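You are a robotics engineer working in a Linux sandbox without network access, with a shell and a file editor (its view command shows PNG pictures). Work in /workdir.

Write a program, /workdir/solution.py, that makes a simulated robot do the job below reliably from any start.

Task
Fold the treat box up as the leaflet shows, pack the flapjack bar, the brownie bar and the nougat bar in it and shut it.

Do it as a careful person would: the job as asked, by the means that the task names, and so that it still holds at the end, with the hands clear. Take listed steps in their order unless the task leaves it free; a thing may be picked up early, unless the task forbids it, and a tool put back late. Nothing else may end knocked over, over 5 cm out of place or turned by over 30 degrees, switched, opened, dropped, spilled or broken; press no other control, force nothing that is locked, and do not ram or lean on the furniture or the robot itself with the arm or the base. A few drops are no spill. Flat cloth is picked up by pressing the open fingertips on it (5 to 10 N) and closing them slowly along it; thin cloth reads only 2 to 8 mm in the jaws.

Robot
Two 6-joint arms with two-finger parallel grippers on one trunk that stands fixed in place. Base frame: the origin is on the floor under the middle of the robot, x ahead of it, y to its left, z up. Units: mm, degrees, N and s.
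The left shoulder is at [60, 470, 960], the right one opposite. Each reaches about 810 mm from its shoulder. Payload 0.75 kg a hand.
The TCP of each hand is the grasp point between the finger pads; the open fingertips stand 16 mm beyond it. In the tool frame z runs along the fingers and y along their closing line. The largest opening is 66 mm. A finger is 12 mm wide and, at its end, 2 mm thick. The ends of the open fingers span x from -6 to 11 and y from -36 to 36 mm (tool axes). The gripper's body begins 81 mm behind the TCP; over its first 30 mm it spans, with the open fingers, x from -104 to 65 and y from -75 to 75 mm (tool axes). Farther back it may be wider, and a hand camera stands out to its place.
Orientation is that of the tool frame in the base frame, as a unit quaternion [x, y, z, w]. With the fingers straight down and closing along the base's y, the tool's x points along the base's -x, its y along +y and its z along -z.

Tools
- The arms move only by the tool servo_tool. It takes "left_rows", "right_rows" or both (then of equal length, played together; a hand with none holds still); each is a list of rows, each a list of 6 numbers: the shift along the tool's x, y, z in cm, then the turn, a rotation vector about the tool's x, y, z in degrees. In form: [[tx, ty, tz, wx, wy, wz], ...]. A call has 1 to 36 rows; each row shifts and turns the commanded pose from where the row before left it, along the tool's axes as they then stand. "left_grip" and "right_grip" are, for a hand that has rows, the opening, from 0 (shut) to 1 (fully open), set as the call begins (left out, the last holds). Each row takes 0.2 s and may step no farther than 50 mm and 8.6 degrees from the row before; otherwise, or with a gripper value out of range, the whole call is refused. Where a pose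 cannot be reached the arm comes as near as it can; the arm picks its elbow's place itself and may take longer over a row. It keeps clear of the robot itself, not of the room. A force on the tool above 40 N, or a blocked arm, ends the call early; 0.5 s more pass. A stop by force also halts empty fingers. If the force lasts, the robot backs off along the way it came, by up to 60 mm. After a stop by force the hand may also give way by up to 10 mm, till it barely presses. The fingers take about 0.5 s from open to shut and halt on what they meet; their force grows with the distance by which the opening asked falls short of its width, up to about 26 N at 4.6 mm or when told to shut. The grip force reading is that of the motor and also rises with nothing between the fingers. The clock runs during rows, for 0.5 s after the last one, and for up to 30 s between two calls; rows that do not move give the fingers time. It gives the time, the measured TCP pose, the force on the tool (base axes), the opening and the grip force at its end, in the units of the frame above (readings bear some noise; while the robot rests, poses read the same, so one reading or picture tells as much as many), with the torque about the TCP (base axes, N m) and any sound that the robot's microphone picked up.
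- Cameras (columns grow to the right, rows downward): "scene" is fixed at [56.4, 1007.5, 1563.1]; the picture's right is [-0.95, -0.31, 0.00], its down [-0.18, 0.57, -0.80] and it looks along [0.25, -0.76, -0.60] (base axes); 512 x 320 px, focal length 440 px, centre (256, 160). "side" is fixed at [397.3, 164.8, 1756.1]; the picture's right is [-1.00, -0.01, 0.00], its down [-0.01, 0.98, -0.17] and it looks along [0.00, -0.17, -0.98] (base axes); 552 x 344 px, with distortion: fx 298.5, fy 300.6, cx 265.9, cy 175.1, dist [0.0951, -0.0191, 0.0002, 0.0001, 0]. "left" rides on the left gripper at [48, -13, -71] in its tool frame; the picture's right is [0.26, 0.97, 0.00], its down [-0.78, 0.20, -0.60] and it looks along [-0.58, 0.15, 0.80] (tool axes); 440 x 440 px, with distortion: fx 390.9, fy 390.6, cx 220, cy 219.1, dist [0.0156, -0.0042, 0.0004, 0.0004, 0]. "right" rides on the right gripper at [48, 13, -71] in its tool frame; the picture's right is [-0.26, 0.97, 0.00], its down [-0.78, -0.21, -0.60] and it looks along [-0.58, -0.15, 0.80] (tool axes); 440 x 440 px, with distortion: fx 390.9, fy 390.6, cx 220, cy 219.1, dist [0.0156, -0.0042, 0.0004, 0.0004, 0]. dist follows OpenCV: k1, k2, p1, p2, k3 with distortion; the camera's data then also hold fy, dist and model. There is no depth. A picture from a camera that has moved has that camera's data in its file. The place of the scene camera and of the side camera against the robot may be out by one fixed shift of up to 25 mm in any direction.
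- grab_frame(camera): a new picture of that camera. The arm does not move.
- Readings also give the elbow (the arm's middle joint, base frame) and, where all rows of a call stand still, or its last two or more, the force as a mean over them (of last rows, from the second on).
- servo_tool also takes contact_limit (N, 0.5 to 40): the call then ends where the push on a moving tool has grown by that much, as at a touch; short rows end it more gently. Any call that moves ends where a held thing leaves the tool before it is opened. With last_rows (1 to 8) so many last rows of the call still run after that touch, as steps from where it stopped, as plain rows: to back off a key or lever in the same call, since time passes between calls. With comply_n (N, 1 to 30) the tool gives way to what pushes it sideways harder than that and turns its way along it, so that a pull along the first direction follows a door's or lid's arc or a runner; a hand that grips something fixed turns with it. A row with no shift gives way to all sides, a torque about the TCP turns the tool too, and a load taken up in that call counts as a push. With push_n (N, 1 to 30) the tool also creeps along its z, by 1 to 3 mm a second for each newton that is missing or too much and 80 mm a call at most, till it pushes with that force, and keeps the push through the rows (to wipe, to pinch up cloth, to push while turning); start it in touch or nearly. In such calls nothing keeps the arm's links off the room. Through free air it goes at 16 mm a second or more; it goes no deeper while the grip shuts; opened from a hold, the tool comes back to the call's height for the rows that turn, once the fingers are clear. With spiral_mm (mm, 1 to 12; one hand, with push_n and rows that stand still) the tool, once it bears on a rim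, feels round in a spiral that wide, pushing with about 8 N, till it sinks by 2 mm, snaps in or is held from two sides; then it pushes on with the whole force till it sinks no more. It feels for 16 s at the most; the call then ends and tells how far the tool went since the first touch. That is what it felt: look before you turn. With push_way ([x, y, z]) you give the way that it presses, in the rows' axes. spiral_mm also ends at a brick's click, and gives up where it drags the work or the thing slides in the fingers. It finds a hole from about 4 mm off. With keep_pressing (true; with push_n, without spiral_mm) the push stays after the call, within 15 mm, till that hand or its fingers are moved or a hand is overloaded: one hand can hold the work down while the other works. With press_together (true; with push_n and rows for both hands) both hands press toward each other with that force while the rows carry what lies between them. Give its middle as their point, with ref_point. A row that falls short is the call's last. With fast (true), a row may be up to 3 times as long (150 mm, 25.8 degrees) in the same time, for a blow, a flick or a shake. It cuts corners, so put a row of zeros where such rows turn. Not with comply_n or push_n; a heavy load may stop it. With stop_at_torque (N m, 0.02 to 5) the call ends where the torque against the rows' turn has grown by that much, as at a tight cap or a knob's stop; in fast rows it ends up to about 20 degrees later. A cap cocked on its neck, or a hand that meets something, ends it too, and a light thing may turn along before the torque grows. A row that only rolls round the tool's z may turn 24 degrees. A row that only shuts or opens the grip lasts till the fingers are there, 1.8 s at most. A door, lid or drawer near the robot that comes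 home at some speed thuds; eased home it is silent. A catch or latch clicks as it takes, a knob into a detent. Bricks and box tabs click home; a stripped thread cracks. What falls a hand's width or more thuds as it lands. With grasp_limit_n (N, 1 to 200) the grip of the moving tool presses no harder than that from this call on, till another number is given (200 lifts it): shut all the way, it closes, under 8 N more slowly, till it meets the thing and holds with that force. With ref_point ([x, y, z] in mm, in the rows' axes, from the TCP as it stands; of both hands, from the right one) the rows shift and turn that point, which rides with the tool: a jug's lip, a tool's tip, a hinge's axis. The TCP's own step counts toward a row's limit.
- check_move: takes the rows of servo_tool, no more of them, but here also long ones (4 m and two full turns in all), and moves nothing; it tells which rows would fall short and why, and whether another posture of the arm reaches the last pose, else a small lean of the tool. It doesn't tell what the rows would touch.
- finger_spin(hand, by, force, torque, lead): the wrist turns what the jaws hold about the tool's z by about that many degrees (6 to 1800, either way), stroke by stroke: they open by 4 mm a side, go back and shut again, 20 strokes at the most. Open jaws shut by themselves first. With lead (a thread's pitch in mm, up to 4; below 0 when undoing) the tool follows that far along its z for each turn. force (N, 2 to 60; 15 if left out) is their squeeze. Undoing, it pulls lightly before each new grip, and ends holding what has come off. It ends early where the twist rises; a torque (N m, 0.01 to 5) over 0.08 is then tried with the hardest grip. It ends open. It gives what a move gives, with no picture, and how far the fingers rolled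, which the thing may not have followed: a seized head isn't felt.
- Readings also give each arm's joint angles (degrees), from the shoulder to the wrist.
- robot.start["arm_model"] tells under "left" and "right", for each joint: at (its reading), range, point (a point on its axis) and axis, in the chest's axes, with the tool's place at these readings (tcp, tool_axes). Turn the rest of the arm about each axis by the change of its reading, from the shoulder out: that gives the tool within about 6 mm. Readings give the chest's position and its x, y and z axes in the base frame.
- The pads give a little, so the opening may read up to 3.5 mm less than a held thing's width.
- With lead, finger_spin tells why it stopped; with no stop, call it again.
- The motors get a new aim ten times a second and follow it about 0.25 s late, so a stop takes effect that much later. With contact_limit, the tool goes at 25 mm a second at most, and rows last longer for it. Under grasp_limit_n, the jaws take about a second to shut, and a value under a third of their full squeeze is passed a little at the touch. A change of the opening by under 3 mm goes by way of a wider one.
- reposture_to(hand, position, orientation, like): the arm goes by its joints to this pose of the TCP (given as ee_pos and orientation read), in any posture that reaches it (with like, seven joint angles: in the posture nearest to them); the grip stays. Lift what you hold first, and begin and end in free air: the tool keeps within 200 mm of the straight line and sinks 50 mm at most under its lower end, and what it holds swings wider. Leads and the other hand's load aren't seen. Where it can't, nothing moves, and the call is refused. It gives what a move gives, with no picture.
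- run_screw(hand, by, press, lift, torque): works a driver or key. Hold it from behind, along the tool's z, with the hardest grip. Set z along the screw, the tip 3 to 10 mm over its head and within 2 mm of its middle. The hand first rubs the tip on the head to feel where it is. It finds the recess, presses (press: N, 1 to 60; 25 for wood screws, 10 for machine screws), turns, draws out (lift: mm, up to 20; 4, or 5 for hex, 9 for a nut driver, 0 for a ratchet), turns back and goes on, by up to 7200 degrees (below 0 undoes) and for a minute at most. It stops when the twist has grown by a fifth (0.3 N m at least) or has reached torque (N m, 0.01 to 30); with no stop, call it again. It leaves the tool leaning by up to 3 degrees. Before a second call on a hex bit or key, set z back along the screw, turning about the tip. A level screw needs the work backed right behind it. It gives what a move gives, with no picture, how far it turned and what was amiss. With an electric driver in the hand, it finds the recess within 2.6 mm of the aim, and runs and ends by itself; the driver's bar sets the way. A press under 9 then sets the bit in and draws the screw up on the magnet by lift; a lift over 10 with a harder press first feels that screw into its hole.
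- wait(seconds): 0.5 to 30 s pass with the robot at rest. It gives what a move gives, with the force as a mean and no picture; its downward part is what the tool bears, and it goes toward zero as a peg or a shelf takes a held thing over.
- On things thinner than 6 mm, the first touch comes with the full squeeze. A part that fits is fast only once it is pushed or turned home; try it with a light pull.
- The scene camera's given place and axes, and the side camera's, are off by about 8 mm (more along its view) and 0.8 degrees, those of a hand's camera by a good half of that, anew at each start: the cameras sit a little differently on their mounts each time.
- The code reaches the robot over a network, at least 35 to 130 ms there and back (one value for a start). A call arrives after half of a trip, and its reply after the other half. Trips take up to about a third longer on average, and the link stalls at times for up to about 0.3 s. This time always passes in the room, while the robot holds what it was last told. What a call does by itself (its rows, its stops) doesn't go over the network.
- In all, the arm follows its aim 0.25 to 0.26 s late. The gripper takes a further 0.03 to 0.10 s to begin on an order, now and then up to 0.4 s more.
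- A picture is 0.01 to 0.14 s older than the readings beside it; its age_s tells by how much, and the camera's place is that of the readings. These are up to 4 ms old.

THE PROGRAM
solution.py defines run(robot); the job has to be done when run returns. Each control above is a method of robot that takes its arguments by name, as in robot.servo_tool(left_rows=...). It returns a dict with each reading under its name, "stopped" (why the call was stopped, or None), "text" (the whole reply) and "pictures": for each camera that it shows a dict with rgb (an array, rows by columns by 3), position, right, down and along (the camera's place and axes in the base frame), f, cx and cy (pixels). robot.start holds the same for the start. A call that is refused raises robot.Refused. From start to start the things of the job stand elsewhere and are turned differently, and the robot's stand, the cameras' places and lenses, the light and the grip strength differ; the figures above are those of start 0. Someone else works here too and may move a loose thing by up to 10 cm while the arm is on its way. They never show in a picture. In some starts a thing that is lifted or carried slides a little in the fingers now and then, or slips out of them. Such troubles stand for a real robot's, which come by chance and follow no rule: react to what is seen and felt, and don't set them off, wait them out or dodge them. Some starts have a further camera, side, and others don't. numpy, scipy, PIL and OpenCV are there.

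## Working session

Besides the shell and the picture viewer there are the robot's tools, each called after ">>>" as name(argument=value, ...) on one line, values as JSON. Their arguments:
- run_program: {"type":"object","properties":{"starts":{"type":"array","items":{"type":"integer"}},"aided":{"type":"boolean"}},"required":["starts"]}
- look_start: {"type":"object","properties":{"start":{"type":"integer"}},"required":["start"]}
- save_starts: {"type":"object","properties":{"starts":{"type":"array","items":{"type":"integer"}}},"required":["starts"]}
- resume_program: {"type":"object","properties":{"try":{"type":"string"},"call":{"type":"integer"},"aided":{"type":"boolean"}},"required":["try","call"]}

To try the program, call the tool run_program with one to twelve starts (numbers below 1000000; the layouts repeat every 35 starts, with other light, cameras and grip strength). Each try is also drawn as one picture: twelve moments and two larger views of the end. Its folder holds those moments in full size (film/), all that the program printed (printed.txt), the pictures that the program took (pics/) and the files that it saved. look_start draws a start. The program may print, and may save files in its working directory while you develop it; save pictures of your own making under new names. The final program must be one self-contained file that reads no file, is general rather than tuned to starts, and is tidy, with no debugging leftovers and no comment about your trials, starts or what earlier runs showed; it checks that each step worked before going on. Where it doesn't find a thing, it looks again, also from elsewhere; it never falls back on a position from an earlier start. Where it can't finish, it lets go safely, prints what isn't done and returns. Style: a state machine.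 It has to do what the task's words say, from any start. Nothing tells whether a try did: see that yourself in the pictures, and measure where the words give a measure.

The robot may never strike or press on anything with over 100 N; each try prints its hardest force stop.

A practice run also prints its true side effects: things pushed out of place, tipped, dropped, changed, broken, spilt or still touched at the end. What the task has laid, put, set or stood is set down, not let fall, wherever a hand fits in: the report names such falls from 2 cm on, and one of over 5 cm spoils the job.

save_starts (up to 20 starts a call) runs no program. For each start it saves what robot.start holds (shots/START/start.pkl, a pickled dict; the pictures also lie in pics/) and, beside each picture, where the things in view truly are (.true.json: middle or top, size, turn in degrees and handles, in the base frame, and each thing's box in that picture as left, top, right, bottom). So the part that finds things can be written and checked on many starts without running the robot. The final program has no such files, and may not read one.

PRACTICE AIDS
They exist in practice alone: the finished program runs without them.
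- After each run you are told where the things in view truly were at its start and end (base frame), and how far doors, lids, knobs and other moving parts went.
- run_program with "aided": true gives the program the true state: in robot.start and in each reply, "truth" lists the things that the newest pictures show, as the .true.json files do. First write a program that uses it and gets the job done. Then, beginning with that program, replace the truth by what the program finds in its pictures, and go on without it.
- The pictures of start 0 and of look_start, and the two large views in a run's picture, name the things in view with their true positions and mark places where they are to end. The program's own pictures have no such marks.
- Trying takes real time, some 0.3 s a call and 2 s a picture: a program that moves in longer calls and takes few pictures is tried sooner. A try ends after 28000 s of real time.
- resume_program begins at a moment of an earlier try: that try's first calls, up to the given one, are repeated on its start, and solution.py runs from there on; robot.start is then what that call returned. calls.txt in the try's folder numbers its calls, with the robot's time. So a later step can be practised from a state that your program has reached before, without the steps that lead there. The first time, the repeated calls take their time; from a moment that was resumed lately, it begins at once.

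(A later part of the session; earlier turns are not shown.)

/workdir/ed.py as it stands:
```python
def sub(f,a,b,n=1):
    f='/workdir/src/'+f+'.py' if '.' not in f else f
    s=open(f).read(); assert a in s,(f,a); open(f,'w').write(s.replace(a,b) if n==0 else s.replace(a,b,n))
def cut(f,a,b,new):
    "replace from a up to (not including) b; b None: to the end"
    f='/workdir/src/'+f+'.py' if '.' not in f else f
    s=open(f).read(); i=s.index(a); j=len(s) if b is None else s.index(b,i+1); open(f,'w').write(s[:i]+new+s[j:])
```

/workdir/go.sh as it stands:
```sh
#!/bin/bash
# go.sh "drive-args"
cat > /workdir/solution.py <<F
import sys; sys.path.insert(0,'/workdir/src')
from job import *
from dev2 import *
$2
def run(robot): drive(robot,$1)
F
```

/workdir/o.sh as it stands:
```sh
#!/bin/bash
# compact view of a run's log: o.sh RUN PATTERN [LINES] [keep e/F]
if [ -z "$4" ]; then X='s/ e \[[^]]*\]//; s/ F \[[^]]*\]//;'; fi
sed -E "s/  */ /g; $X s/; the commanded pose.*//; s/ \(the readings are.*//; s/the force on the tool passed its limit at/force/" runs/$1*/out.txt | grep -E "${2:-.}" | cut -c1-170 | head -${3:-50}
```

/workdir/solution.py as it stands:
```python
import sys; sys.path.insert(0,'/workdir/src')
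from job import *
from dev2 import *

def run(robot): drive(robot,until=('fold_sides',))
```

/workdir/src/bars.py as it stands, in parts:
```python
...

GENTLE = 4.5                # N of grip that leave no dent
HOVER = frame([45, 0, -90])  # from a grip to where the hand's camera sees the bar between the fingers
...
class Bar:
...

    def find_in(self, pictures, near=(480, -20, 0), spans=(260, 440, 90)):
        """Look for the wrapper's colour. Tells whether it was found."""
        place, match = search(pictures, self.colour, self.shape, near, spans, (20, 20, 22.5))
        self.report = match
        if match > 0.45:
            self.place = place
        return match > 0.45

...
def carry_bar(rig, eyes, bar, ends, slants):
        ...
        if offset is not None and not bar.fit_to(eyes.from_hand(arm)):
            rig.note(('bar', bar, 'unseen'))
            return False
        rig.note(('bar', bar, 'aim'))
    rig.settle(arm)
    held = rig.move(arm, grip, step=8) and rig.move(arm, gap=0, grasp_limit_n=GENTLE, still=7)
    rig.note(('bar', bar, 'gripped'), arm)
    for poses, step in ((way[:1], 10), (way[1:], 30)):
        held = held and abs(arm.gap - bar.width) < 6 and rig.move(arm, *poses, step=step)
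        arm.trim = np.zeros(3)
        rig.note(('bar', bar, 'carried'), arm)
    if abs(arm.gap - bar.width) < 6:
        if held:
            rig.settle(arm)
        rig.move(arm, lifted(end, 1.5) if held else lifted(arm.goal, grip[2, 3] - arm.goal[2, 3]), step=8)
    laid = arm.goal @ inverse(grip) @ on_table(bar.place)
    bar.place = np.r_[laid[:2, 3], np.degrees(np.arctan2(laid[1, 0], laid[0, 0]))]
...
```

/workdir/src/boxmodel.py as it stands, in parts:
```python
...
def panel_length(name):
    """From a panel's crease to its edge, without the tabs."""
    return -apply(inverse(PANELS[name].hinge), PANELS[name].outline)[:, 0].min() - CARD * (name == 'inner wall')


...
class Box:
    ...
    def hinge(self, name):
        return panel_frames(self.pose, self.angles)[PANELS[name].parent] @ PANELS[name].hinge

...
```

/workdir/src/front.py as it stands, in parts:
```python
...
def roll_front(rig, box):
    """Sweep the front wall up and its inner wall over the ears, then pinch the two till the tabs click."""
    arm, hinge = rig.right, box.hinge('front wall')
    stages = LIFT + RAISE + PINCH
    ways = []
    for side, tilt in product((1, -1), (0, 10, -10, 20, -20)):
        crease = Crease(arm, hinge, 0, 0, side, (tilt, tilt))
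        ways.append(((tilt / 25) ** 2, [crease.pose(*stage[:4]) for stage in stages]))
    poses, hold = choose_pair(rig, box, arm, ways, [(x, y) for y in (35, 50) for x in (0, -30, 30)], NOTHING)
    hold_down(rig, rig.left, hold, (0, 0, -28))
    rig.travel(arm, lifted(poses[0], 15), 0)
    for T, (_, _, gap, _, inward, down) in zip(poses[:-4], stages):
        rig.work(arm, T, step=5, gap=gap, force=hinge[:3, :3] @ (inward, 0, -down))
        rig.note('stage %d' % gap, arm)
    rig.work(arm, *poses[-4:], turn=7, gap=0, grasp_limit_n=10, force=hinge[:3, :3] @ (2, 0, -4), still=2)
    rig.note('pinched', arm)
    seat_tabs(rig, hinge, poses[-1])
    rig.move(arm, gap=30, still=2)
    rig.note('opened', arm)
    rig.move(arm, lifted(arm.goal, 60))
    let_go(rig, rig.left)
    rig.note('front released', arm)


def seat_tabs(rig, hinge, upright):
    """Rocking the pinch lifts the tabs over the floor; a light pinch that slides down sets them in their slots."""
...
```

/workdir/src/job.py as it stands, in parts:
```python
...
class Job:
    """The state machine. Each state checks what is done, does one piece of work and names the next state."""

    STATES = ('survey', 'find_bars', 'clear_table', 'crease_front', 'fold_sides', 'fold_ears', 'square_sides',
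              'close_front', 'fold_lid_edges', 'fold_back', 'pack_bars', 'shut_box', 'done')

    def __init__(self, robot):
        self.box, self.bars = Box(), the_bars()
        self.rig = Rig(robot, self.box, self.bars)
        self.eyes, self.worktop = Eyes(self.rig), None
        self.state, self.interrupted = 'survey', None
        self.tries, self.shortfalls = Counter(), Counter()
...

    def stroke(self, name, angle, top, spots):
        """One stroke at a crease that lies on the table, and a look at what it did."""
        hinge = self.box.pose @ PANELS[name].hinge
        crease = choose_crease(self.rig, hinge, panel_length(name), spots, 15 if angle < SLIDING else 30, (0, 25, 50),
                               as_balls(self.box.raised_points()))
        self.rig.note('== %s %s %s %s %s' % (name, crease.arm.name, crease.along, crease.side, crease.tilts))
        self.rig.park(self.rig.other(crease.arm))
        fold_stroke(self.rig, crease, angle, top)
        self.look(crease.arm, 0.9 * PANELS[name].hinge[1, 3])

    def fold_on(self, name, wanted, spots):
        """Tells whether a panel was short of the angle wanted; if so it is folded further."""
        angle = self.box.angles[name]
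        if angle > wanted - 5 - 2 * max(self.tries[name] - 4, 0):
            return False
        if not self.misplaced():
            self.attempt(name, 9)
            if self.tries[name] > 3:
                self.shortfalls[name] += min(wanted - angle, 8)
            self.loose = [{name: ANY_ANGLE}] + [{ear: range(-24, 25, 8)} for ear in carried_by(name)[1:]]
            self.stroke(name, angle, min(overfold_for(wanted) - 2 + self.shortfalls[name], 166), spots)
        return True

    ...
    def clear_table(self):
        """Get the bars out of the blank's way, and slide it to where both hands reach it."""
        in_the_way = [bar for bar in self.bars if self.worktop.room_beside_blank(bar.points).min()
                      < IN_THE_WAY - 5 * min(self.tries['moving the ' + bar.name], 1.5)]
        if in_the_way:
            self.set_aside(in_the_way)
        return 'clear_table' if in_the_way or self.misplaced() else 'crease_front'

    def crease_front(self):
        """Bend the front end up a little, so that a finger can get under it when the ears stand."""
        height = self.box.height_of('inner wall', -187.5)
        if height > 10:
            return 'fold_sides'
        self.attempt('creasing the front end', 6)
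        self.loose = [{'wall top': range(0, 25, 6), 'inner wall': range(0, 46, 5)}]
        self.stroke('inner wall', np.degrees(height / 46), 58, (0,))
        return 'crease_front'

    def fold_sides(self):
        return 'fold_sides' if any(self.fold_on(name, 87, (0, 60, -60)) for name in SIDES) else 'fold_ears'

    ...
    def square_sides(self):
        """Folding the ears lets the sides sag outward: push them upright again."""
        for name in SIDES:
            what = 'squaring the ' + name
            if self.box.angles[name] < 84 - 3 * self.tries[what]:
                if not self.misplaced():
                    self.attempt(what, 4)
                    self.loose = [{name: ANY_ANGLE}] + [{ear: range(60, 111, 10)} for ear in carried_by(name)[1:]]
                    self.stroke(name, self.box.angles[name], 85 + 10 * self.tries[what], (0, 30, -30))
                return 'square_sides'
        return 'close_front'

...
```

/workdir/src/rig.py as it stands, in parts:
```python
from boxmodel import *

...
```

>>> run_program(starts=[2,12,30,11], aided=true)

```text
start 2: the program ran to its end; ended at 415 s after 278 calls; force stops 0; side effects: none; picture: runs/061_start2/film.png
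truly, at the start (base frame, mm): treat box middle [476.0, 96.0, 741.0], turned 5.0 degrees; flapjack bar middle [307.0, -146.0, 750.0], turned 97.0 degrees; treat box inside top [476.0, 97.0, 743.0], turned 5.0 degrees; brownie bar middle [466.0, -139.0, 752.0], turned 83.0 degrees; nougat bar middle [565.0, -124.0, 751.0], turned 110.0 degrees; treat box left side middle [355.0, 86.0, 741.0], turned to -0.0 degrees (shut 90.0, open 0.0); treat box left back ear middle [346.0, 196.0, 741.0], turned to 0.0 degrees (shut 90.0, open 0.0); treat box left front ear middle [365.0, -26.0, 742.0], turned to -0.0 degrees (shut 90.0, open 0.0); treat box back wall middle [466.0, 206.0, 741.0], turned to -0.0 degrees (shut 90.0, open 0.0); treat box inner wall middle [489.0, -69.0, 741.0], turned to -0.0 degrees (shut 90.0, open 0.0); treat box left lid wing middle [347.0, 305.0, 741.0], turned to 0.0 degrees (shut 90.0, open 0.0); treat box front wall middle [485.0, -15.0, 742.0], turned to 0.0 degrees (shut 90.0, open 0.0); treat box wall top middle [487.0, -42.0, 742.0], turned to -0.0 degrees (shut 90.0, open 0.0); treat box lid middle [458.0, 311.0, 741.0], turned to 0.0 degrees (shut 90.0, open 0.0); treat box right side middle [596.0, 106.0, 741.0], turned to 0.0 degrees (shut 90.0, open 0.0); treat box right back ear middle [586.0, 216.0, 741.0], turned to 0.0 degrees (shut 90.0, open 0.0)
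truly, at the end (base frame, mm): treat box middle [476.0, 96.0, 741.0], turned 5.0 degrees; flapjack bar middle [324.0, -193.0, 750.0], turned 165.0 degrees; treat box inside top [475.0, 98.0, 743.0], turned 5.0 degrees; brownie bar middle [456.0, -137.0, 752.0], turned 77.0 degrees; nougat bar middle [553.0, -196.0, 749.0], turned 46.0 degrees; treat box lid flap middle [449.0, 412.0, 741.0], turned to 0.0 degrees (shut 90.0, open 0.0); treat box lid middle [458.0, 312.0, 741.0], turned to -0.0 degrees (shut 90.0, open 0.0); treat box right lid wing middle [568.0, 324.0, 741.0], turned to -0.0 degrees (shut 90.0, open 0.0); thumb screw middle [525.0, 565.0, 763.0], turned 90.0 degrees; treat box left lid wing middle [347.0, 306.0, 741.0], turned to 0.0 degrees (shut 90.0, open 0.0); treat box back wall middle [466.0, 206.0, 741.0], turned to 0.0 degrees (shut 90.0, open 0.0); treat box right back ear middle [586.0, 216.0, 742.0], turned to 0.0 degrees (shut 90.0, open 0.0); treat box left back ear middle [346.0, 196.0, 742.0], turned to 0.0 degrees (shut 90.0, open 0.0); parts pad middle [465.0, 640.0, 750.0], turned -90.0 degrees; camera cover middle [493.0, 670.0, 755.0], turned -90.0 degrees; treat box right side middle [596.0, 106.0, 741.0], turned to -0.0 degrees (shut 90.0, open 0.0)
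truly, parts that move: treat box left side turns from 90 (shut) to 0 (open) degrees: -0 at the start, -0 to -0 on the way, 0 at the end; treat box left back ear turns from 90 (shut) to 0 (open) degrees: 0 at the start, 0 to 0 on the way, 0 at the end; treat box left front ear turns from 90 (shut) to 0 (open) degrees: -0 at the start, -0 to -0 on the way, 0 at the end; treat box back wall turns from 90 (shut) to 0 (open) degrees: -0 at the start, -0 to -0 on the way, 0 at the end; treat box inner wall turns from 90 (shut) to 0 (open) degrees: -0 at the start, -0 to -0 on the way, -0 at the end; treat box left lid wing turns from 90 (shut) to 0 (open) degrees: 0 at the start, 0 to 0 on the way, 0 at the end; treat box front wall turns from 90 (shut) to 0 (open) degrees: 0 at the start, 0 to 0 on the way, 0 at the end; treat box wall top turns from 90 (shut) to 0 (open) degrees: -0 at the start, -0 to -0 on the way, -0 at the end
Giving up on moving the brownie bar. Not done: clear table, crease front, fold sides, fold ears, square sides, close front, fold lid edges, fold back, pack bars, shut box.

start 12: the program ran to its end; ended at 670 s after 355 calls; force stops 0; side effects: none; picture: runs/061_start12/film.png
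truly, at the start (base frame, mm): treat box middle [475.0, 252.0, 742.0], turned -14.0 degrees; flapjack bar middle [356.0, -125.0, 750.0], turned 160.0 degrees; treat box inside top [475.0, 253.0, 743.0], turned -14.0 degrees; brownie bar middle [563.0, 14.0, 750.0], turned 25.0 degrees; nougat bar middle [498.0, -97.0, 749.0], turned 27.0 degrees; treat box left side middle [358.0, 281.0, 742.0], turned to -0.0 degrees (shut 90.0, open 0.0); treat box back wall middle [502.0, 359.0, 742.0], turned to -0.0 degrees (shut 90.0, open 0.0); treat box left back ear middle [385.0, 388.0, 742.0], turned to 0.0 degrees (shut 90.0, open 0.0); treat box front wall middle [448.0, 144.0, 742.0], turned to -0.1 degrees (shut 90.0, open 0.0); treat box left front ear middle [331.0, 171.0, 742.0], turned to -0.0 degrees (shut 90.0, open 0.0); treat box wall top middle [442.0, 117.0, 742.0], turned to -0.0 degrees (shut 90.0, open 0.0); treat box right side middle [592.0, 222.0, 742.0], turned to -0.0 degrees (shut 90.0, open 0.0); treat box right back ear middle [618.0, 329.0, 742.0], turned to 0.0 degrees (shut 90.0, open 0.0); treat box lid middle [527.0, 461.0, 741.0], turned to 0.0 degrees (shut 90.0, open 0.0); treat box inner wall middle [435.0, 91.0, 742.0], turned to 0.0 degrees (shut 90.0, open 0.0); treat box left lid wing middle [421.0, 491.0, 742.0], turned to 0.0 degrees (shut 90.0, open 0.0)
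truly, at the end (base frame, mm): treat box middle [406.0, 102.0, 742.0], turned 0.0 degrees; flapjack bar middle [309.0, -143.0, 750.0], turned -180.0 degrees; treat box inside top [406.0, 103.0, 743.0], turned 0.0 degrees; brownie bar middle [631.0, -119.0, 750.0], turned 45.0 degrees; nougat bar middle [559.0, -110.0, 749.0], turned 46.0 degrees; treat box right lid wing middle [515.0, 322.0, 742.0], turned to 0.3 degrees (shut 90.0, open 0.0); treat box lid flap middle [404.0, 419.0, 742.0], turned to 0.3 degrees (shut 90.0, open 0.0); treat box lid middle [405.0, 318.0, 741.0], turned to -0.0 degrees (shut 90.0, open 0.0); treat box right back ear middle [526.0, 213.0, 742.0], turned to 0.1 degrees (shut 90.0, open 0.0); treat box back wall middle [405.0, 212.0, 741.0], turned to 0.0 degrees (shut 90.0, open 0.0); treat box left lid wing middle [294.0, 320.0, 742.0], turned to 0.3 degrees (shut 90.0, open 0.0); box leaflet middle [765.0, 237.0, 873.0], turned -88.0 degrees; thumb screw middle [465.0, 665.0, 763.0], turned 90.0 degrees; thumb screw middle [525.0, 665.0, 763.0], turned 90.0 degrees; treat box left back ear middle [285.0, 211.0, 742.0], turned to 0.1 degrees (shut 90.0, open 0.0); treat box right side middle [527.0, 102.0, 742.0], turned to 0.2 degrees (shut 90.0, open 0.0)
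truly, parts that move: treat box left side turns from 90 (shut) to 0 (open) degrees: -0 at the start, -0 to 0.1 on the way, 0.1 at the end; treat box back wall turns from 90 (shut) to 0 (open) degrees: -0 at the start, -0.1 to -0 on the way, 0 at the end; treat box left back ear turns from 90 (shut) to 0 (open) degrees: 0 at the start, 0 to 0.1 on the way, 0.1 at the end; treat box front wall turns from 90 (shut) to 0 (open) degrees: -0.1 at the start, -0.2 to -0 on the way, -0 at the end; treat box left front ear turns from 90 (shut) to 0 (open) degrees: -0 at the start, -0 to 0.1 on the way, 0.1 at the end; treat box wall top turns from 90 (shut) to 0 (open) degrees: -0 at the start, -0 to 14.1 on the way, 1.3 at the end; treat box right side turns from 90 (shut) to 0 (open) degrees: -0 at the start, -0 to 0.3 on the way, 0.2 at the end; treat box right back ear turns from 90 (shut) to 0 (open) degrees: 0 at the start, 0 to 0.2 on the way, 0.1 at the end
Giving up on creasing the front end. Not done: crease front, fold sides, fold ears, square sides, close front, fold lid edges, fold back, pack bars, shut box.

start 30: the program ran to its end; ended at 380 s after 253 calls; force stops 0; side effects: none; picture: runs/061_start30/film.png
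truly, at the start (base frame, mm): treat box middle [437.0, 109.0, 742.0], turned 8.0 degrees; flapjack bar middle [383.0, -61.0, 753.0], turned -8.0 degrees; treat box inside top [436.0, 111.0, 743.0], turned 8.0 degrees; brownie bar middle [512.0, -116.0, 750.0], turned 4.0 degrees; nougat bar middle [642.0, -153.0, 749.0], turned 18.0 degrees; treat box left front ear middle [334.0, -20.0, 741.0], turned to -0.0 degrees (shut 90.0, open 0.0); treat box left side middle [317.0, 92.0, 742.0], turned to 0.0 degrees (shut 90.0, open 0.0); treat box left back ear middle [301.0, 201.0, 741.0], turned to 0.0 degrees (shut 90.0, open 0.0); treat box inner wall middle [461.0, -54.0, 741.0], turned to 0.0 degrees (shut 90.0, open 0.0); treat box wall top middle [457.0, -27.0, 741.0], turned to 0.0 degrees (shut 90.0, open 0.0); treat box back wall middle [420.0, 219.0, 741.0], turned to 0.0 degrees (shut 90.0, open 0.0); treat box front wall middle [453.0, 0.0, 741.0], turned to -0.0 degrees (shut 90.0, open 0.0); treat box left lid wing middle [295.0, 310.0, 741.0], turned to 0.0 degrees (shut 90.0, open 0.0); treat box lid middle [405.0, 323.0, 741.0], turned to 0.0 degrees (shut 90.0, open 0.0); treat box right side middle [556.0, 127.0, 742.0], turned to -0.0 degrees (shut 90.0, open 0.0); treat box right back ear middle [539.0, 236.0, 742.0], turned to 0.0 degrees (shut 90.0, open 0.0)
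truly, at the end (base frame, mm): treat box middle [436.0, 109.0, 742.0], turned 8.0 degrees; flapjack bar middle [348.0, -161.0, 750.0], turned 1.0 degrees; treat box inside top [436.0, 111.0, 743.0], turned 8.0 degrees; brownie bar middle [517.0, -114.0, 750.0], turned 4.0 degrees; nougat bar middle [642.0, -153.0, 749.0], turned 18.0 degrees; treat box right lid wing middle [514.0, 342.0, 741.0], turned to -0.0 degrees (shut 90.0, open 0.0); treat box lid middle [405.0, 323.0, 741.0], turned to 0.0 degrees (shut 90.0, open 0.0); treat box lid flap middle [390.0, 423.0, 741.0], turned to -0.0 degrees (shut 90.0, open 0.0); treat box right back ear middle [539.0, 236.0, 741.0], turned to -0.0 degrees (shut 90.0, open 0.0); treat box back wall middle [420.0, 219.0, 741.0], turned to 0.0 degrees (shut 90.0, open 0.0); thumb screw middle [515.0, 615.0, 763.0], turned 90.0 degrees; treat box left lid wing middle [295.0, 310.0, 741.0], turned to 0.0 degrees (shut 90.0, open 0.0); thumb screw middle [575.0, 615.0, 763.0], turned 90.0 degrees; treat box left back ear middle [301.0, 200.0, 742.0], turned to 0.0 degrees (shut 90.0, open 0.0); treat box right side middle [556.0, 127.0, 742.0], turned to -0.0 degrees (shut 90.0, open 0.0); box leaflet middle [787.0, 167.0, 873.0], turned -102.0 degrees
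truly, parts that move: treat box left front ear turns from 90 (shut) to 0 (open) degrees: -0 at the start, -0 to -0 on the way, -0 at the end; treat box left side turns from 90 (shut) to 0 (open) degrees: 0 at the start, 0 to 0 on the way, 0 at the end; treat box left back ear turns from 90 (shut) to 0 (open) degrees: 0 at the start, 0 to 0 on the way, 0 at the end; treat box inner wall turns from 90 (shut) to 0 (open) degrees: 0 at the start, 0 to 0 on the way, 0 at the end; treat box wall top turns from 90 (shut) to 0 (open) degrees: 0 at the start, 0 to 0 on the way, -0 at the end; treat box back wall turns from 90 (shut) to 0 (open) degrees: 0 at the start, 0 to 0 on the way, 0 at the end; treat box front wall turns from 90 (shut) to 0 (open) degrees: -0 at the start, -0 to -0 on the way, -0 at the end; treat box left lid wing turns from 90 (shut) to 0 (open) degrees: 0 at the start, 0 to 0 on the way, 0 at the end
Giving up on moving the brownie bar. Not done: clear table, crease front, fold sides, fold ears, square sides, close front, fold lid edges, fold back, pack bars, shut box.

start 11: the program ran to its end; ended at 376 s after 161 calls; force stops 0; side effects: none; picture: runs/061_start11/film.png
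truly, at the start (base frame, mm): treat box middle [295.0, 109.0, 742.0], turned 7.0 degrees; flapjack bar middle [484.0, -106.0, 750.0], turned -42.0 degrees; treat box inside top [295.0, 111.0, 743.0], turned 7.0 degrees; brownie bar middle [459.0, -222.0, 750.0], turned -167.0 degrees; nougat bar middle [335.0, -168.0, 749.0], turned 178.0 degrees; treat box back wall middle [281.0, 219.0, 742.0], turned to -0.1 degrees (shut 90.0, open 0.0); treat box right side middle [415.0, 125.0, 742.0], turned to -0.0 degrees (shut 90.0, open 0.0); treat box right back ear middle [400.0, 234.0, 742.0], turned to -0.0 degrees (shut 90.0, open 0.0); treat box front wall middle [310.0, -1.0, 742.0], turned to 0.0 degrees (shut 90.0, open 0.0); treat box left side middle [176.0, 94.0, 742.0], turned to -0.0 degrees (shut 90.0, open 0.0); treat box right front ear middle [429.0, 13.0, 742.0], turned to 0.0 degrees (shut 90.0, open 0.0); treat box wall top middle [313.0, -28.0, 742.0], turned to 0.0 degrees (shut 90.0, open 0.0); treat box left back ear middle [162.0, 203.0, 742.0], turned to -0.0 degrees (shut 90.0, open 0.0); treat box inner wall middle [317.0, -54.0, 742.0], turned to 0.0 degrees (shut 90.0, open 0.0); treat box lid middle [267.0, 324.0, 741.0], turned to 0.1 degrees (shut 90.0, open 0.0); treat box left front ear middle [190.0, -18.0, 742.0], turned to 0.0 degrees (shut 90.0, open 0.0)
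truly, at the end (base frame, mm): treat box middle [388.0, 83.0, 742.0], turned 1.0 degrees; flapjack bar middle [572.0, -239.0, 750.0], turned -119.0 degrees; treat box inside top [388.0, 84.0, 743.0], turned 1.0 degrees; brownie bar middle [459.0, -222.0, 750.0], turned -167.0 degrees; nougat bar middle [335.0, -168.0, 749.0], turned 178.0 degrees; treat box right lid wing middle [495.0, 304.0, 742.0], turned to 0.3 degrees (shut 90.0, open 0.0); thumb screw middle [425.0, 515.0, 763.0], turned 90.0 degrees; treat box lid flap middle [383.0, 400.0, 742.0], turned to 0.6 degrees (shut 90.0, open 0.0); treat box lid middle [384.0, 299.0, 741.0], turned to 0.0 degrees (shut 90.0, open 0.0); thumb screw middle [365.0, 515.0, 763.0], turned 90.0 degrees; treat box right back ear middle [507.0, 195.0, 742.0], turned to 0.0 degrees (shut 90.0, open 0.0); treat box back wall middle [386.0, 193.0, 741.0], turned to -0.0 degrees (shut 90.0, open 0.0); treat box left lid wing middle [274.0, 300.0, 742.0], turned to 0.2 degrees (shut 90.0, open 0.0); parts pad middle [365.0, 590.0, 750.0], turned -90.0 degrees; camera cover middle [393.0, 620.0, 755.0], turned -90.0 degrees; box leaflet middle [672.0, 102.0, 873.0], turned -91.0 degrees
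truly, parts that move: treat box back wall turns from 90 (shut) to 0 (open) degrees: -0.1 at the start, -0.1 to -0 on the way, -0 at the end; treat box right side turns from 90 (shut) to 0 (open) degrees: -0 at the start, -0 to 0.1 on the way, 0.1 at the end; treat box right back ear turns from 90 (shut) to 0 (open) degrees: -0 at the start, -0 to -0 on the way, 0 at the end; treat box front wall turns from 90 (shut) to 0 (open) degrees: 0 at the start, 0 to 0 on the way, -0 at the end; treat box left side turns from 90 (shut) to 0 (open) degrees: -0 at the start, -0 to -0 on the way, 0 at the end; treat box right front ear turns from 90 (shut) to 0 (open) degrees: 0 at the start, 0 to 0.1 on the way, 0.1 at the end; treat box wall top turns from 90 (shut) to 0 (open) degrees: 0 at the start, 0 to 0.6 on the way, 0.6 at the end; treat box left back ear turns from 90 (shut) to 0 (open) degrees: -0 at the start, -0 to -0 on the way, 0 at the end
In crease_front: no hand can get astride the crease.
In crease_front: no hand can get astride the crease.
In crease_front: no hand can get astride the crease.
In crease_front: no hand can get astride the crease.
In crease_front: no hand can get astride the crease.
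In crease_front: no hand can get astride the crease.
Giving up on creasing the front end. Not done: crease front, fold sides, fold ears, square sides, close front, fold lid edges, fold back, pack bars, shut box.
```

```bash
cd /workdir; for d in runs/061_*; do stat -c '%y' $d/job0.pkl | cut -c12-19; tail -1 $d/out.txt; done; ./o.sh 061_start2 "##|BAR|LOOK|TROUB|CRASH|!!|corner|misses|Error|line" 60
```

```text
18:37:50
## END 161 done real 271 cpu 12
18:37:50
## END 355 done real 623 cpu 20
18:37:50
## END 278 done real 382 cpu 26
18:37:51
## END 253 done real 313 cpu 20
## 0 survey t=0 real 0
70 misses [2.7 1.1 2.2 3.4 1.9 2.6 1.6 1.5 3.5 1.8 3.3 1.4 1.4 1.5 0.6 1.2 2.7 2.5 2.9 2.7 0.2 0.2 0.2 0.3 0.3 0.4 0.4 0.4 0.5 0.4] [476, 96] 5 
## 71 find_bars t=140 real 90
75 BAR f located [ 308 -146 -82] err [-0.7 -1.8 0.2] z 750 tilt 0 0.8 [476, 96] 5 
77 BAR n located [ 571 -126 -67] err [ 3.6 -5.1 2.2] z 751 tilt 2 0.76 [476, 96] 5 
79 BAR b located [ 468 -140 82] err [ 0.3 -3. -0.8] z 752 tilt 2 0.71 [476, 96] 5 
82 corner [ 246. -264.] place [395. 74.2 0. ] [476, 96] 5 
## 82 clear_table t=152 real 100
85 BAR f aim [ 310 -144 -82] err [1. 0.2 0.5] z 750 tilt 0 [0.89, 1.81, 0.68] [476, 96] 5 
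87 BAR f aim [ 310 -146 -82] err [ 0.9 -1.2 0.3] z 750 tilt 0 [0.69, 1.21, 0.52] [476, 96] 5 
88 BAR f aim [ 310 -146 -82] err [ 0.9 -1.2 0.3] z 750 tilt 0 [0.69, 1.21, 0.52] [476, 96] 5 
93 BAR f gripped [ 310 -146 -82] err [ 0.9 -1.2 0.3] z 750 tilt 0 g 40.3/6 [476, 96] 5 
94 BAR f carried [ 310 -146 -82] err [ 0.9 -1.2 0.3] z 774 tilt 0 g 40.3/5 [476, 96] 5 
95 BAR f carried [ 310 -146 -82] err [-14.3 43.7 -67.7] z 773 tilt 0 g 40.3/5 [476, 96] 5 
97 BAR f down [ 330 -191 -15] err [ 3.2 -0.3 -0.3] z 752 tilt 0 g 40.3/5 [476, 96] 5 
101 BAR f moved [ 326 -192 -14] err [ 0. -0.5 -0.1] z 750 tilt 0 [0.87, 1.8, 0.69] [476, 96] 5 
## 101 clear_table t=181 real 122
104 BAR n aim [ 569 -119 -70] err [ 1.6 2.3 -0.6] z 751 tilt 2 [0.88, 1.55, 0.33] [476, 96] 5 
106 BAR n aim [ 568 -119 -70] err [ 0.7 1.9 -0.4] z 751 tilt 2 [0.74, 1.13, 0.26] [476, 96] 5 
107 BAR n aim [ 568 -119 -70] err [ 0.7 1.9 -0.4] z 751 tilt 2 [0.74, 1.13, 0.26] [476, 96] 5 
112 BAR n gripped [ 568 -119 -70] err [-0.3 1.9 -0.4] z 751 tilt 2 g 35.8/5 [476, 96] 5 
113 BAR n carried [ 568 -119 -70] err [ 0.7 1.9 -0.4] z 770 tilt 2 g 35.8/5 [476, 96] 5 
114 BAR n carried [ 568 -119 -70] err [13.4 72. 63.6] z 770 tilt 8 g 35.8/4 [476, 96] 5 
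117 BAR n down [ 556 -190 -135] err [ 0.7 4.1 -1.3] z 753 tilt 8 g 35.8/5 [476, 96] 5 
121 BAR n moved [ 558 -192 -134] err [ 2.3 1.2 -0.4] z 749 tilt 0 [0.87, 1.76, 0.25] [476, 96] 5 
## 121 clear_table t=208 real 153
124 BAR b aim [ 469 -136 83] err [ 1.2 0.8 -0.2] z 752 tilt 2 [0.89, 1.52, 0.14] [476, 96] 5 
126 BAR b aim [ 469 -136 82] err [ 0.6 0.5 -0.4] z 752 tilt 2 [0.79, 1.3, 0.1] [476, 96] 5 
127 BAR b aim [ 469 -136 82] err [ 0.6 0.5 -0.4] z 752 tilt 2 [0.79, 1.3, 0.1] [476, 96] 5 
132 BAR b gripped [ 469 -136 82] err [2.6 0.5 0.6] z 752 tilt 2 g 41.2/4 [476, 96] 5 
132 BAR b carried [ 469 -136 82] err [2.6 0.5 0.6] z 752 tilt 2 g 41.2/4 [476, 96] 5 
132 BAR b carried [ 469 -136 82] err [2.6 0.5 0.6] z 752 tilt 2 g 41.2/4 [476, 96] 5 
132 BAR b down [ 469 -136 82] err [2.6 0.5 0.6] z 752 tilt 2 g 41.2/4 [476, 96] 5 
139 BAR b located [ 466 -142 -97] err [ 0.1 -5.2 0.2] z 752 tilt 2 0.71 [476, 96] 5 
139 BAR b moved [ 466 -142 -97] err [ 0.1 -5.2 0.2] z 752 tilt 2 0.71 [476, 96] 5 
## 139 clear_table t=230 real 172
142 BAR b aim [ 467 -135 -97] err [0.9 1.1 0.1] z 752 tilt 2 [0.89, 1.5, 0.18] [476, 96] 5 
144 BAR b aim [ 467 -136 -97] err [ 0.9 0.8 -0. ] z 752 tilt 2 [0.79, 1.29, 0.09] [476, 96] 5 
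145 BAR b aim [ 467 -136 -97] err [ 0.9 0.8 -0. ] z 752 tilt 2 [0.79, 1.29, 0.09] [476, 96] 5 
148 BAR b gripped [ 467 -136 -97] err [1.9 0.8 1. ] z 752 tilt 2 g 41.4/4 [476, 96] 5 
148 BAR b carried [ 467 -136 -97] err [1.9 0.8 1. ] z 752 tilt 2 g 41.4/4 [476, 96] 5 
148 BAR b carried [ 467 -136 -97] err [1.9 0.8 1. ] z 752 tilt 2 g 41.4/4 [476, 96] 5 
148 BAR b down [ 467 -136 -97] err [1.9 0.8 1. ] z 752 tilt 2 g 41.4/4 [476, 96] 5 
155 BAR b located [ 466 -142 -97] err [ 1.1 -5.2 1.2] z 752 tilt 2 0.71 [476, 96] 5 
155 BAR b moved [ 466 -142 -97] err [ 1.1 -5.2 1.2] z 752 tilt 2 0.71 [476, 96] 5 
## 155 clear_table t=252 real 193
158 BAR b aim [ 466 -136 -98] err [0.7 0.9 0.2] z 752 tilt 2 [0.89, 1.57, 0.21] [476, 96] 5 
160 BAR b aim [ 466 -136 -98] err [0.5 0.6 0.1] z 752 tilt 2 [0.78, 1.31, 0.13] [476, 96] 5 
161 BAR b aim [ 466 -136 -98] err [0.5 0.6 0.1] z 752 tilt 2 [0.78, 1.31, 0.13] [476, 96] 5 
165 BAR b gripped [ 466 -136 -98] err [ 3.5 -0.4 0.1] z 752 tilt 2 g 41.2/4 [476, 96] 5 
165 BAR b carried [ 466 -136 -98] err [ 3.5 -0.4 0.1] z 752 tilt 2 g 41.2/4 [476, 96] 5 
165 BAR b carried [ 466 -136 -98] err [ 3.5 -0.4 0.1] z 752 tilt 2 g 41.2/4 [476, 96] 5 
165 BAR b down [ 466 -136 -98] err [ 3.5 -0.4 0.1] z 752 tilt 2 g 41.2/4 [476, 96] 5 
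172 BAR b located [ 462 -140 -97] err [-0.3 -3.9 1.2] z 752 tilt 2 0.7 [476, 96] 5 
172 BAR b moved [ 462 -140 -97] err [-0.3 -3.9 1.2] z 752 tilt 2 0.7 [476, 96] 5 
## 172 clear_table t=275 real 215
175 BAR b aim [ 464 -134 -99] err [ 2. 1.5 -0.6] z 752 tilt 2 [0.89, 1.6, 0.11] [476, 96] 5 
177 BAR b aim [ 464 -134 -99] err [ 1.8 1.3 -0.7] z 752 tilt 2 [0.78, 1.31, 0.01] [476, 96] 5 
178 BAR b aim [ 464 -134 -99] err [ 1.8 1.3 -0.7] z 752 tilt 2 [0.78, 1.31, 0.01] [476, 96] 5 
183 BAR b gripped [ 464 -134 -99] err [0.8 2.3 0.3] z 752 tilt 2 g 41.4/4 [476, 96] 5 
```

```bash
cd /workdir && ./o.sh 061_start12 . 400 1 | grep -A200 -m1 crease_front | head -34; ./o.sh 061_start11 "LOOK|corner"; ./o.sh 061_start12 "!!|gripped|moved|corner|unseen"|head -12
```

```text
## 244 crease_front t=425 real 360
244 == inner wall left 0 1 (-30, 0) [394, 87] 0 T=0
253 shut 61.6 lean -2.0 e [ 0.9 -0.1 2.9] g 63.6/7 F [ 2 -7 21] [394, 87] 0 T=0 I=-0
254 top 44 31 57.2 e [ 0.4 6.7 -2.1] g 46.6/0 F [ 2 -5 36] [395, 88] -1 T=1 I=-1
255 held e [ 0.5 6.8 -2. ] g 46.6/0 F [ 2 -2 36] [395, 88] -1 T=1 I=-1
259 released e [-2.1 -0.8 -3.1] g 65.5/0 F [ 6 -15 -4] [397, 86] 0 T=1 I=-1
263 LOOK [396 87 0] [ 1.8 -2.2 0.5] T=1/11 I=-1/-4 0.86
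## 263 crease_front t=466 real 412
263 == inner wall left 0 1 (-30, 0) [397, 86] 0 T=1 I=-1
272 shut 61.3 lean -0.8 e [-2.3 -2.2 2. ] g 57.3/8 F [ 6 -18 26] [397, 88] 0 T=1 I=-1
273 top 45 27 57.0 e [-2.3 2.6 -1.9] g 43.8/0 F [ 4 -12 29] [397, 88] 0 T=2 I=0
274 held e [-2.6 2.7 -1.8] g 43.5/0 F [ 3 -10 30] [397, 88] 0 T=2 I=0
277 released e [-0.3 -3. -2.7] g 65.7/0 F [ 5 -10 -4] [400, 88] 1 T=1 I=0
281 LOOK [399 88 0] [ 1.8 -2.4 0.4] T=1/13 I=0/-3 0.80
## 281 crease_front t=504 real 464
281 == inner wall left 0 1 (-30, 0) [400, 88] 1 T=1 I=0
290 shut 61.2 lean -1.1 e [-1.4 1.4 1.7] g 57.9/7 F [ 4 -14 28] [399, 93] 0 T=2 I=0
291 top 43 24 57.3 e [-1.8 1. 0.8] g 56.1/10 F [ 7 -17 26] [399, 93] 0 T=14 I=15
292 held e [-1.9 1.1 1.1] g 55.9/10 F [ 7 -15 26] [398, 93] 0 T=14 I=15
295 released e [-2.2 -0.9 -0.3] g 66.0/0 F [ 6 -12 -4] [401, 92] 1 T=1 I=-1
299 LOOK [400 92 0] [ 1.5 -2.8 0.4] T=1/10 I=-1/-2 0.79
## 299 crease_front t=543 real 521
299 == inner wall left 0 1 (-30, 0) [401, 92] 1 T=1 I=-1
308 shut 61.3 lean -1.0 e [0.2 2.1 1.7] g 57.8/8 F [ 8 -17 27] [400, 97] 1 T=1 I=-1
309 top 41 24 57.7 e [-0.7 7.9 -1.8] g 45.1/0 F [ 5 -12 30] [400, 98] 0 T=1 I=-0
310 held e [-0.7 8.3 -1.8] g 44.9/0 F [ 4 -9 29] [400, 98] 0 T=1 I=-0
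313 released e [-2.4 -1.7 0.2] g 65.8/0 F [ 6 -11 -4] [402, 96] 0 T=1 I=-0
317 LOOK [402 95 0] [ 1.6 -2.8 0.4] T=1/11 I=0/-4 0.86
## 317 crease_front t=582 real 555
317 == inner wall left 0 1 (-30, 0) [402, 96] 0 T=1 I=-0
326 shut 61.4 lean -1.0 e [-1.5 1.2 1.7] g 58.5/8 F [-1 1 26] [402, 99] 0 T=1 I=-0
327 top 44 27 57.1 e [-1.8 6.9 -2. ] g 44.2/0 F [ 7 -13 29] [402, 100] 0 T=1 I=-1
328 held e [-1.5 7.5 -2.4] g 43.9/0 F [ 5 -11 28] [402, 100] 0 T=1 I=-1
331 released e [-1.5 -2.7 2.3] g 65.5/0 F [ 5 -10 -4] [404, 98] 0 T=1 I=-1
87 corner [ 186. -314.] place [395. 74.2 0. ] [295, 109] 7 
123 LOOK [388 78 0] [-0.3 -0.7 -0.1] 0.97
129 LOOK [388 78 0] [-0.2 -0.5 -0. ] T=1/9 I=0/-9 0.98
135 LOOK [388 78 0] [ 0.2 -0.6 -0.1] T=1/12 I=0/-12 0.97
141 LOOK [388 78 0] [-0.1 -0.6 -0. ] T=1/10 I=0/-10 0.98
147 LOOK [388 78 0] [ 0.1 -0.6 -0. ] T=1/11 I=0/-11 0.97
153 LOOK [388 78 0] [-0. -0.8 -0. ] T=1/11 I=0/-11 0.97
159 LOOK [388 78 0] [-0.1 -0.7 0. ] T=1/10 I=0/-10 0.97
83 corner [ 246. -165.9] place [395. 90.2 0. ] [475, 252] -14 
91 BAR n gripped [495 -94 26] err [-0.2 -0.7 0.3] z 750 tilt 0 g 34.9/4 [475, 252] -14 
99 BAR n moved [ 558 -105 45] err [ 2.6 1.5 -0.5] z 749 tilt 0 [0.86, 1.8, -0.09] [475, 252] -14 
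108 BAR f gripped [ 354 -122 -20] err [1.1 0.2 0.3] z 750 tilt 0 g 40.6/4 [475, 252] -14 
118 BAR f moved [ 307 -140 0] err [ 0.9 -1. 0.3] z 750 tilt 0 [0.71, 1.14, 0.24] [475, 252] -14 
129 BAR b gripped [560 16 24] err [-0. 0.3 0.2] z 750 tilt 0 g 42.3/2 [475, 252] -14 
138 BAR b moved [560 11 25] err [ 0.3 -2.4 0.2] z 750 tilt 0 0.75 [475, 252] -14 
146 BAR b gripped [559 13 25] err [-1.1 -0.1 0.3] z 751 tilt 0 g 41.9/2 [475, 252] -14 
154 BAR b moved [562 11 25] err [ 1.5 -2.4 0.2] z 750 tilt 0 0.75 [475, 252] -14 
165 BAR b gripped [561 13 24] err [ 2.1 -2.2 0.2] z 750 tilt 0 g 42.0/3 [475, 252] -14 
173 BAR b moved [560 11 25] err [ 0.3 -1.4 -0.8] z 750 tilt 0 0.76 [475, 252] -14 
184 BAR b gripped [560 12 26] err [1. 1.5 0.4] z 751 tilt 0 g 42.1/3 [475, 252] -14 
```

```bash
cd /workdir && for s in 5 14; do ./o.sh 054_start$s "stage" 9 1 | cut -c1-120; done; ./o.sh 050 "stage" 9 1 | cut -c1-120
```

```text
374 stage 0 e [-3.3 -2.7 -0.4] g 0.0/24 F [-3 -5 12] [408, 60] -1 L=85 R=84 LF=84 RF=88 F=0 T=0 I=-0
375 stage 0 e [-3.9 1.5 -0.1] g 0.0/24 F [ -7 -18 8] [408, 60] -1 L=85 R=84 LF=84 RF=88 F=0 T=-0 I=-0
376 stage 0 e [-3.7 0. -5.5] g 0.0/24 F [ -1 -11 -6] [408, 61] -1 L=85 R=84 LF=84 RF=88 F=3 T=2 I=2
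377 stage 0 e [-11.9 21.3 4.7] g 0.0/24 F [ 7 6 -4] [408, 61] -1 L=85 R=84 LF=84 RF=88 F=0 T=-0 I=0
378 stage 0 e [-9.6 16.4 1.2] g 0.0/24 F [ 5 5 -4] [408, 61] -1 L=85 R=84 LF=84 RF=88 F=0 T=-0 I=0
379 stage 0 e [-5.7 8.8 0.6] g 0.0/24 F [ 0 1 -4] [408, 61] -1 L=85 R=84 LF=84 RF=88 F=0 T=-0 I=0
380 stage 0 e [ 1.4 -1.1 -1. ] g 0.0/24 F [-5 -4 1] [408, 61] -1 L=85 R=84 LF=84 RF=88 F=0 T=-0 I=0
381 stage 0 e [-0. 0.7 -0.6] g 0.0/24 F [0 2 3] [408, 61] -1 L=85 R=84 LF=84 RF=88 F=0 T=-0 I=0
382 stage 0 e [-1. 6.7 3.3] g 0.0/24 F [-5 -4 3] [408, 61] -1 L=85 R=84 LF=84 RF=88 F=0 T=-0 I=0
450 stage 0 e [-2.6 -2.9 0.9] g 0.0/26 F [-8 -8 17] [414, 60] 1 L=87 R=86 LF=84 RF=89 F=0 T=0 I=-0
451 stage 0 e [0.3 1.5 0.5] g 0.0/26 F [ -8 -18 13] [415, 61] 1 L=87 R=86 LF=84 RF=89 F=0 T=0 I=-0
452 stage 0 e [ 0.2 0.8 -4.2] g 0.0/25 F [ 0 -12 -6] [415, 62] 1 L=87 R=86 LF=84 RF=89 F=4 T=2 I=2
453 stage 0 e [ 0.3 1.2 -1.8] g 0.0/26 F [ 8 -4 -2] [415, 62] 1 L=87 R=86 LF=84 RF=89 F=5 T=11 I=10
454 stage 0 e [ 0.3 -1.1 -3. ] g 0.0/26 F [ 6 -4 -1] [415, 63] 1 L=87 R=86 LF=84 RF=89 F=9 T=15 I=14
455 stage 0 e [ 0.2 -1.2 -2. ] g 0.0/26 F [-2 -6 -2] [415, 63] 1 L=87 R=86 LF=84 RF=89 F=10 T=32 I=14
456 stage 0 e [ 1.3 -3.8 -3.5] g 0.0/25 F [-10 -9 3] [415, 63] 1 L=87 R=86 LF=84 RF=89 F=8 T=48 I=14
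457 stage 0 e [ 8.9 -6.1 1.7] g 0.0/26 F [ 0 -3 7] [415, 63] 1 L=87 R=86 LF=84 RF=89 F=-0 T=54 I=9
458 stage 0 e [8. 0.5 3.2] g 0.0/26 F [-5 -9 4] [415, 63] 1 L=87 R=86 LF=84 RF=89 F=6 T=68 I=9
244 stage 0 e [-5.8 -4.4 -0.6] g 0.0/24 F [-11 -12 18] [410, 56] 0 F=0 T=0 I=-0
245 stage 0 e [-4. 0.3 -0.6] g 0.0/24 F [ -8 -18 9] [410, 56] 0 F=0 T=-0 I=-0
246 stage 0 e [-3.8 -1. -4.7] g 0.0/23 F [ -3 -13 -5] [410, 56] 0 F=4 T=3 I=2
247 stage 0 e [-2.4 0.2 -1. ] g 0.0/23 F [ 4 -7 -1] [411, 57] 0 F=5 T=13 I=12
248 stage 0 e [-2.3 -0.9 0. ] g 0.0/23 F [ 6 -3 -1] [411, 57] 0 F=10 T=17 I=14
249 stage 0 e [-2.2 0.2 0.5] g 0.0/23 F [-2 -6 -2] [411, 57] 0 F=12 T=34 I=14
250 stage 0 e [-0.6 -5.8 -3.5] g 0.0/24 F [-10 -10 2] [411, 57] 0 F=10 T=48 I=14
251 stage 0 e [ 6.8 -4.9 2.9] g 0.0/23 F [ 0 -3 6] [411, 57] 0 F=-0 T=58 I=10
252 stage 0 e [ 6.6 -1.6 3.4] g 0.0/23 F [-4 -9 4] [411, 57] 0 F=6 T=68 I=10
```

```bash
cd /workdir && python3 - <<'E'
from ed import *
cut('front','LIFT =','RAISE =','''LIFT = [(-112, -11, 0, -3, 0, 5), (-103, -11, 0, -3, 15, 6), (-101, -12, 0, 11, 20, 0), (-96, -15, 0, 24, 17, 1),
        (-88, -21, 0, 37, 11, 2), (-76, -25, 0, 49, 5, 1), (-62, -25, 0, 55, 0, 0), (-65, -27, 0, 24, 0, 0),
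        (-53, -30, 0, 29, 4, -2), (-45, -33, 0, 40, 4, -2), (-34, -36, 0, 49, 4, -1)]
''')
sub('front',"    seat_tabs(rig, hinge, poses[-1])","    if arm.gap > CARD:\n        seat_tabs(rig, hinge, poses[-1])")
cut('job','    def crease_front','    def fold_sides','')
sub('job',"'crease_front', 'fold_sides'","'fold_sides'"); sub('job',"else 'crease_front'","else 'fold_sides'")
sub('job',"def stroke(self, name, angle, top, spots):","def stroke(self, name, top, spots):")
sub('job',"hinge = self.box.pose @ PANELS[name].hinge","hinge, angle = self.box.hinge(name), self.box.angles[name]")
sub('job',"self.stroke(name, angle, min","self.stroke(name, min"); sub('job',"self.stroke(name, self.box.angles[name], 85","self.stroke(name, 85")
sub('boxmodel','''    """From a panel's crease to its edge, without the tabs."""\n''',''); sub('boxmodel'," - CARD * (name == 'inner wall')","")
sub('bars',"GENTLE = 4.5","GENTLE = 4.0")
sub('bars',"abs(arm.gap - bar.width) < 6","bar.fills(arm.gap)",0)
sub('bars',"    def find_in(",'''    def fills(self, gap):
        return -13 < gap - self.width < 5

    def find_in(''')
E
./go.sh ""; python3 -c "import solution"
```

```text
(no output)
```

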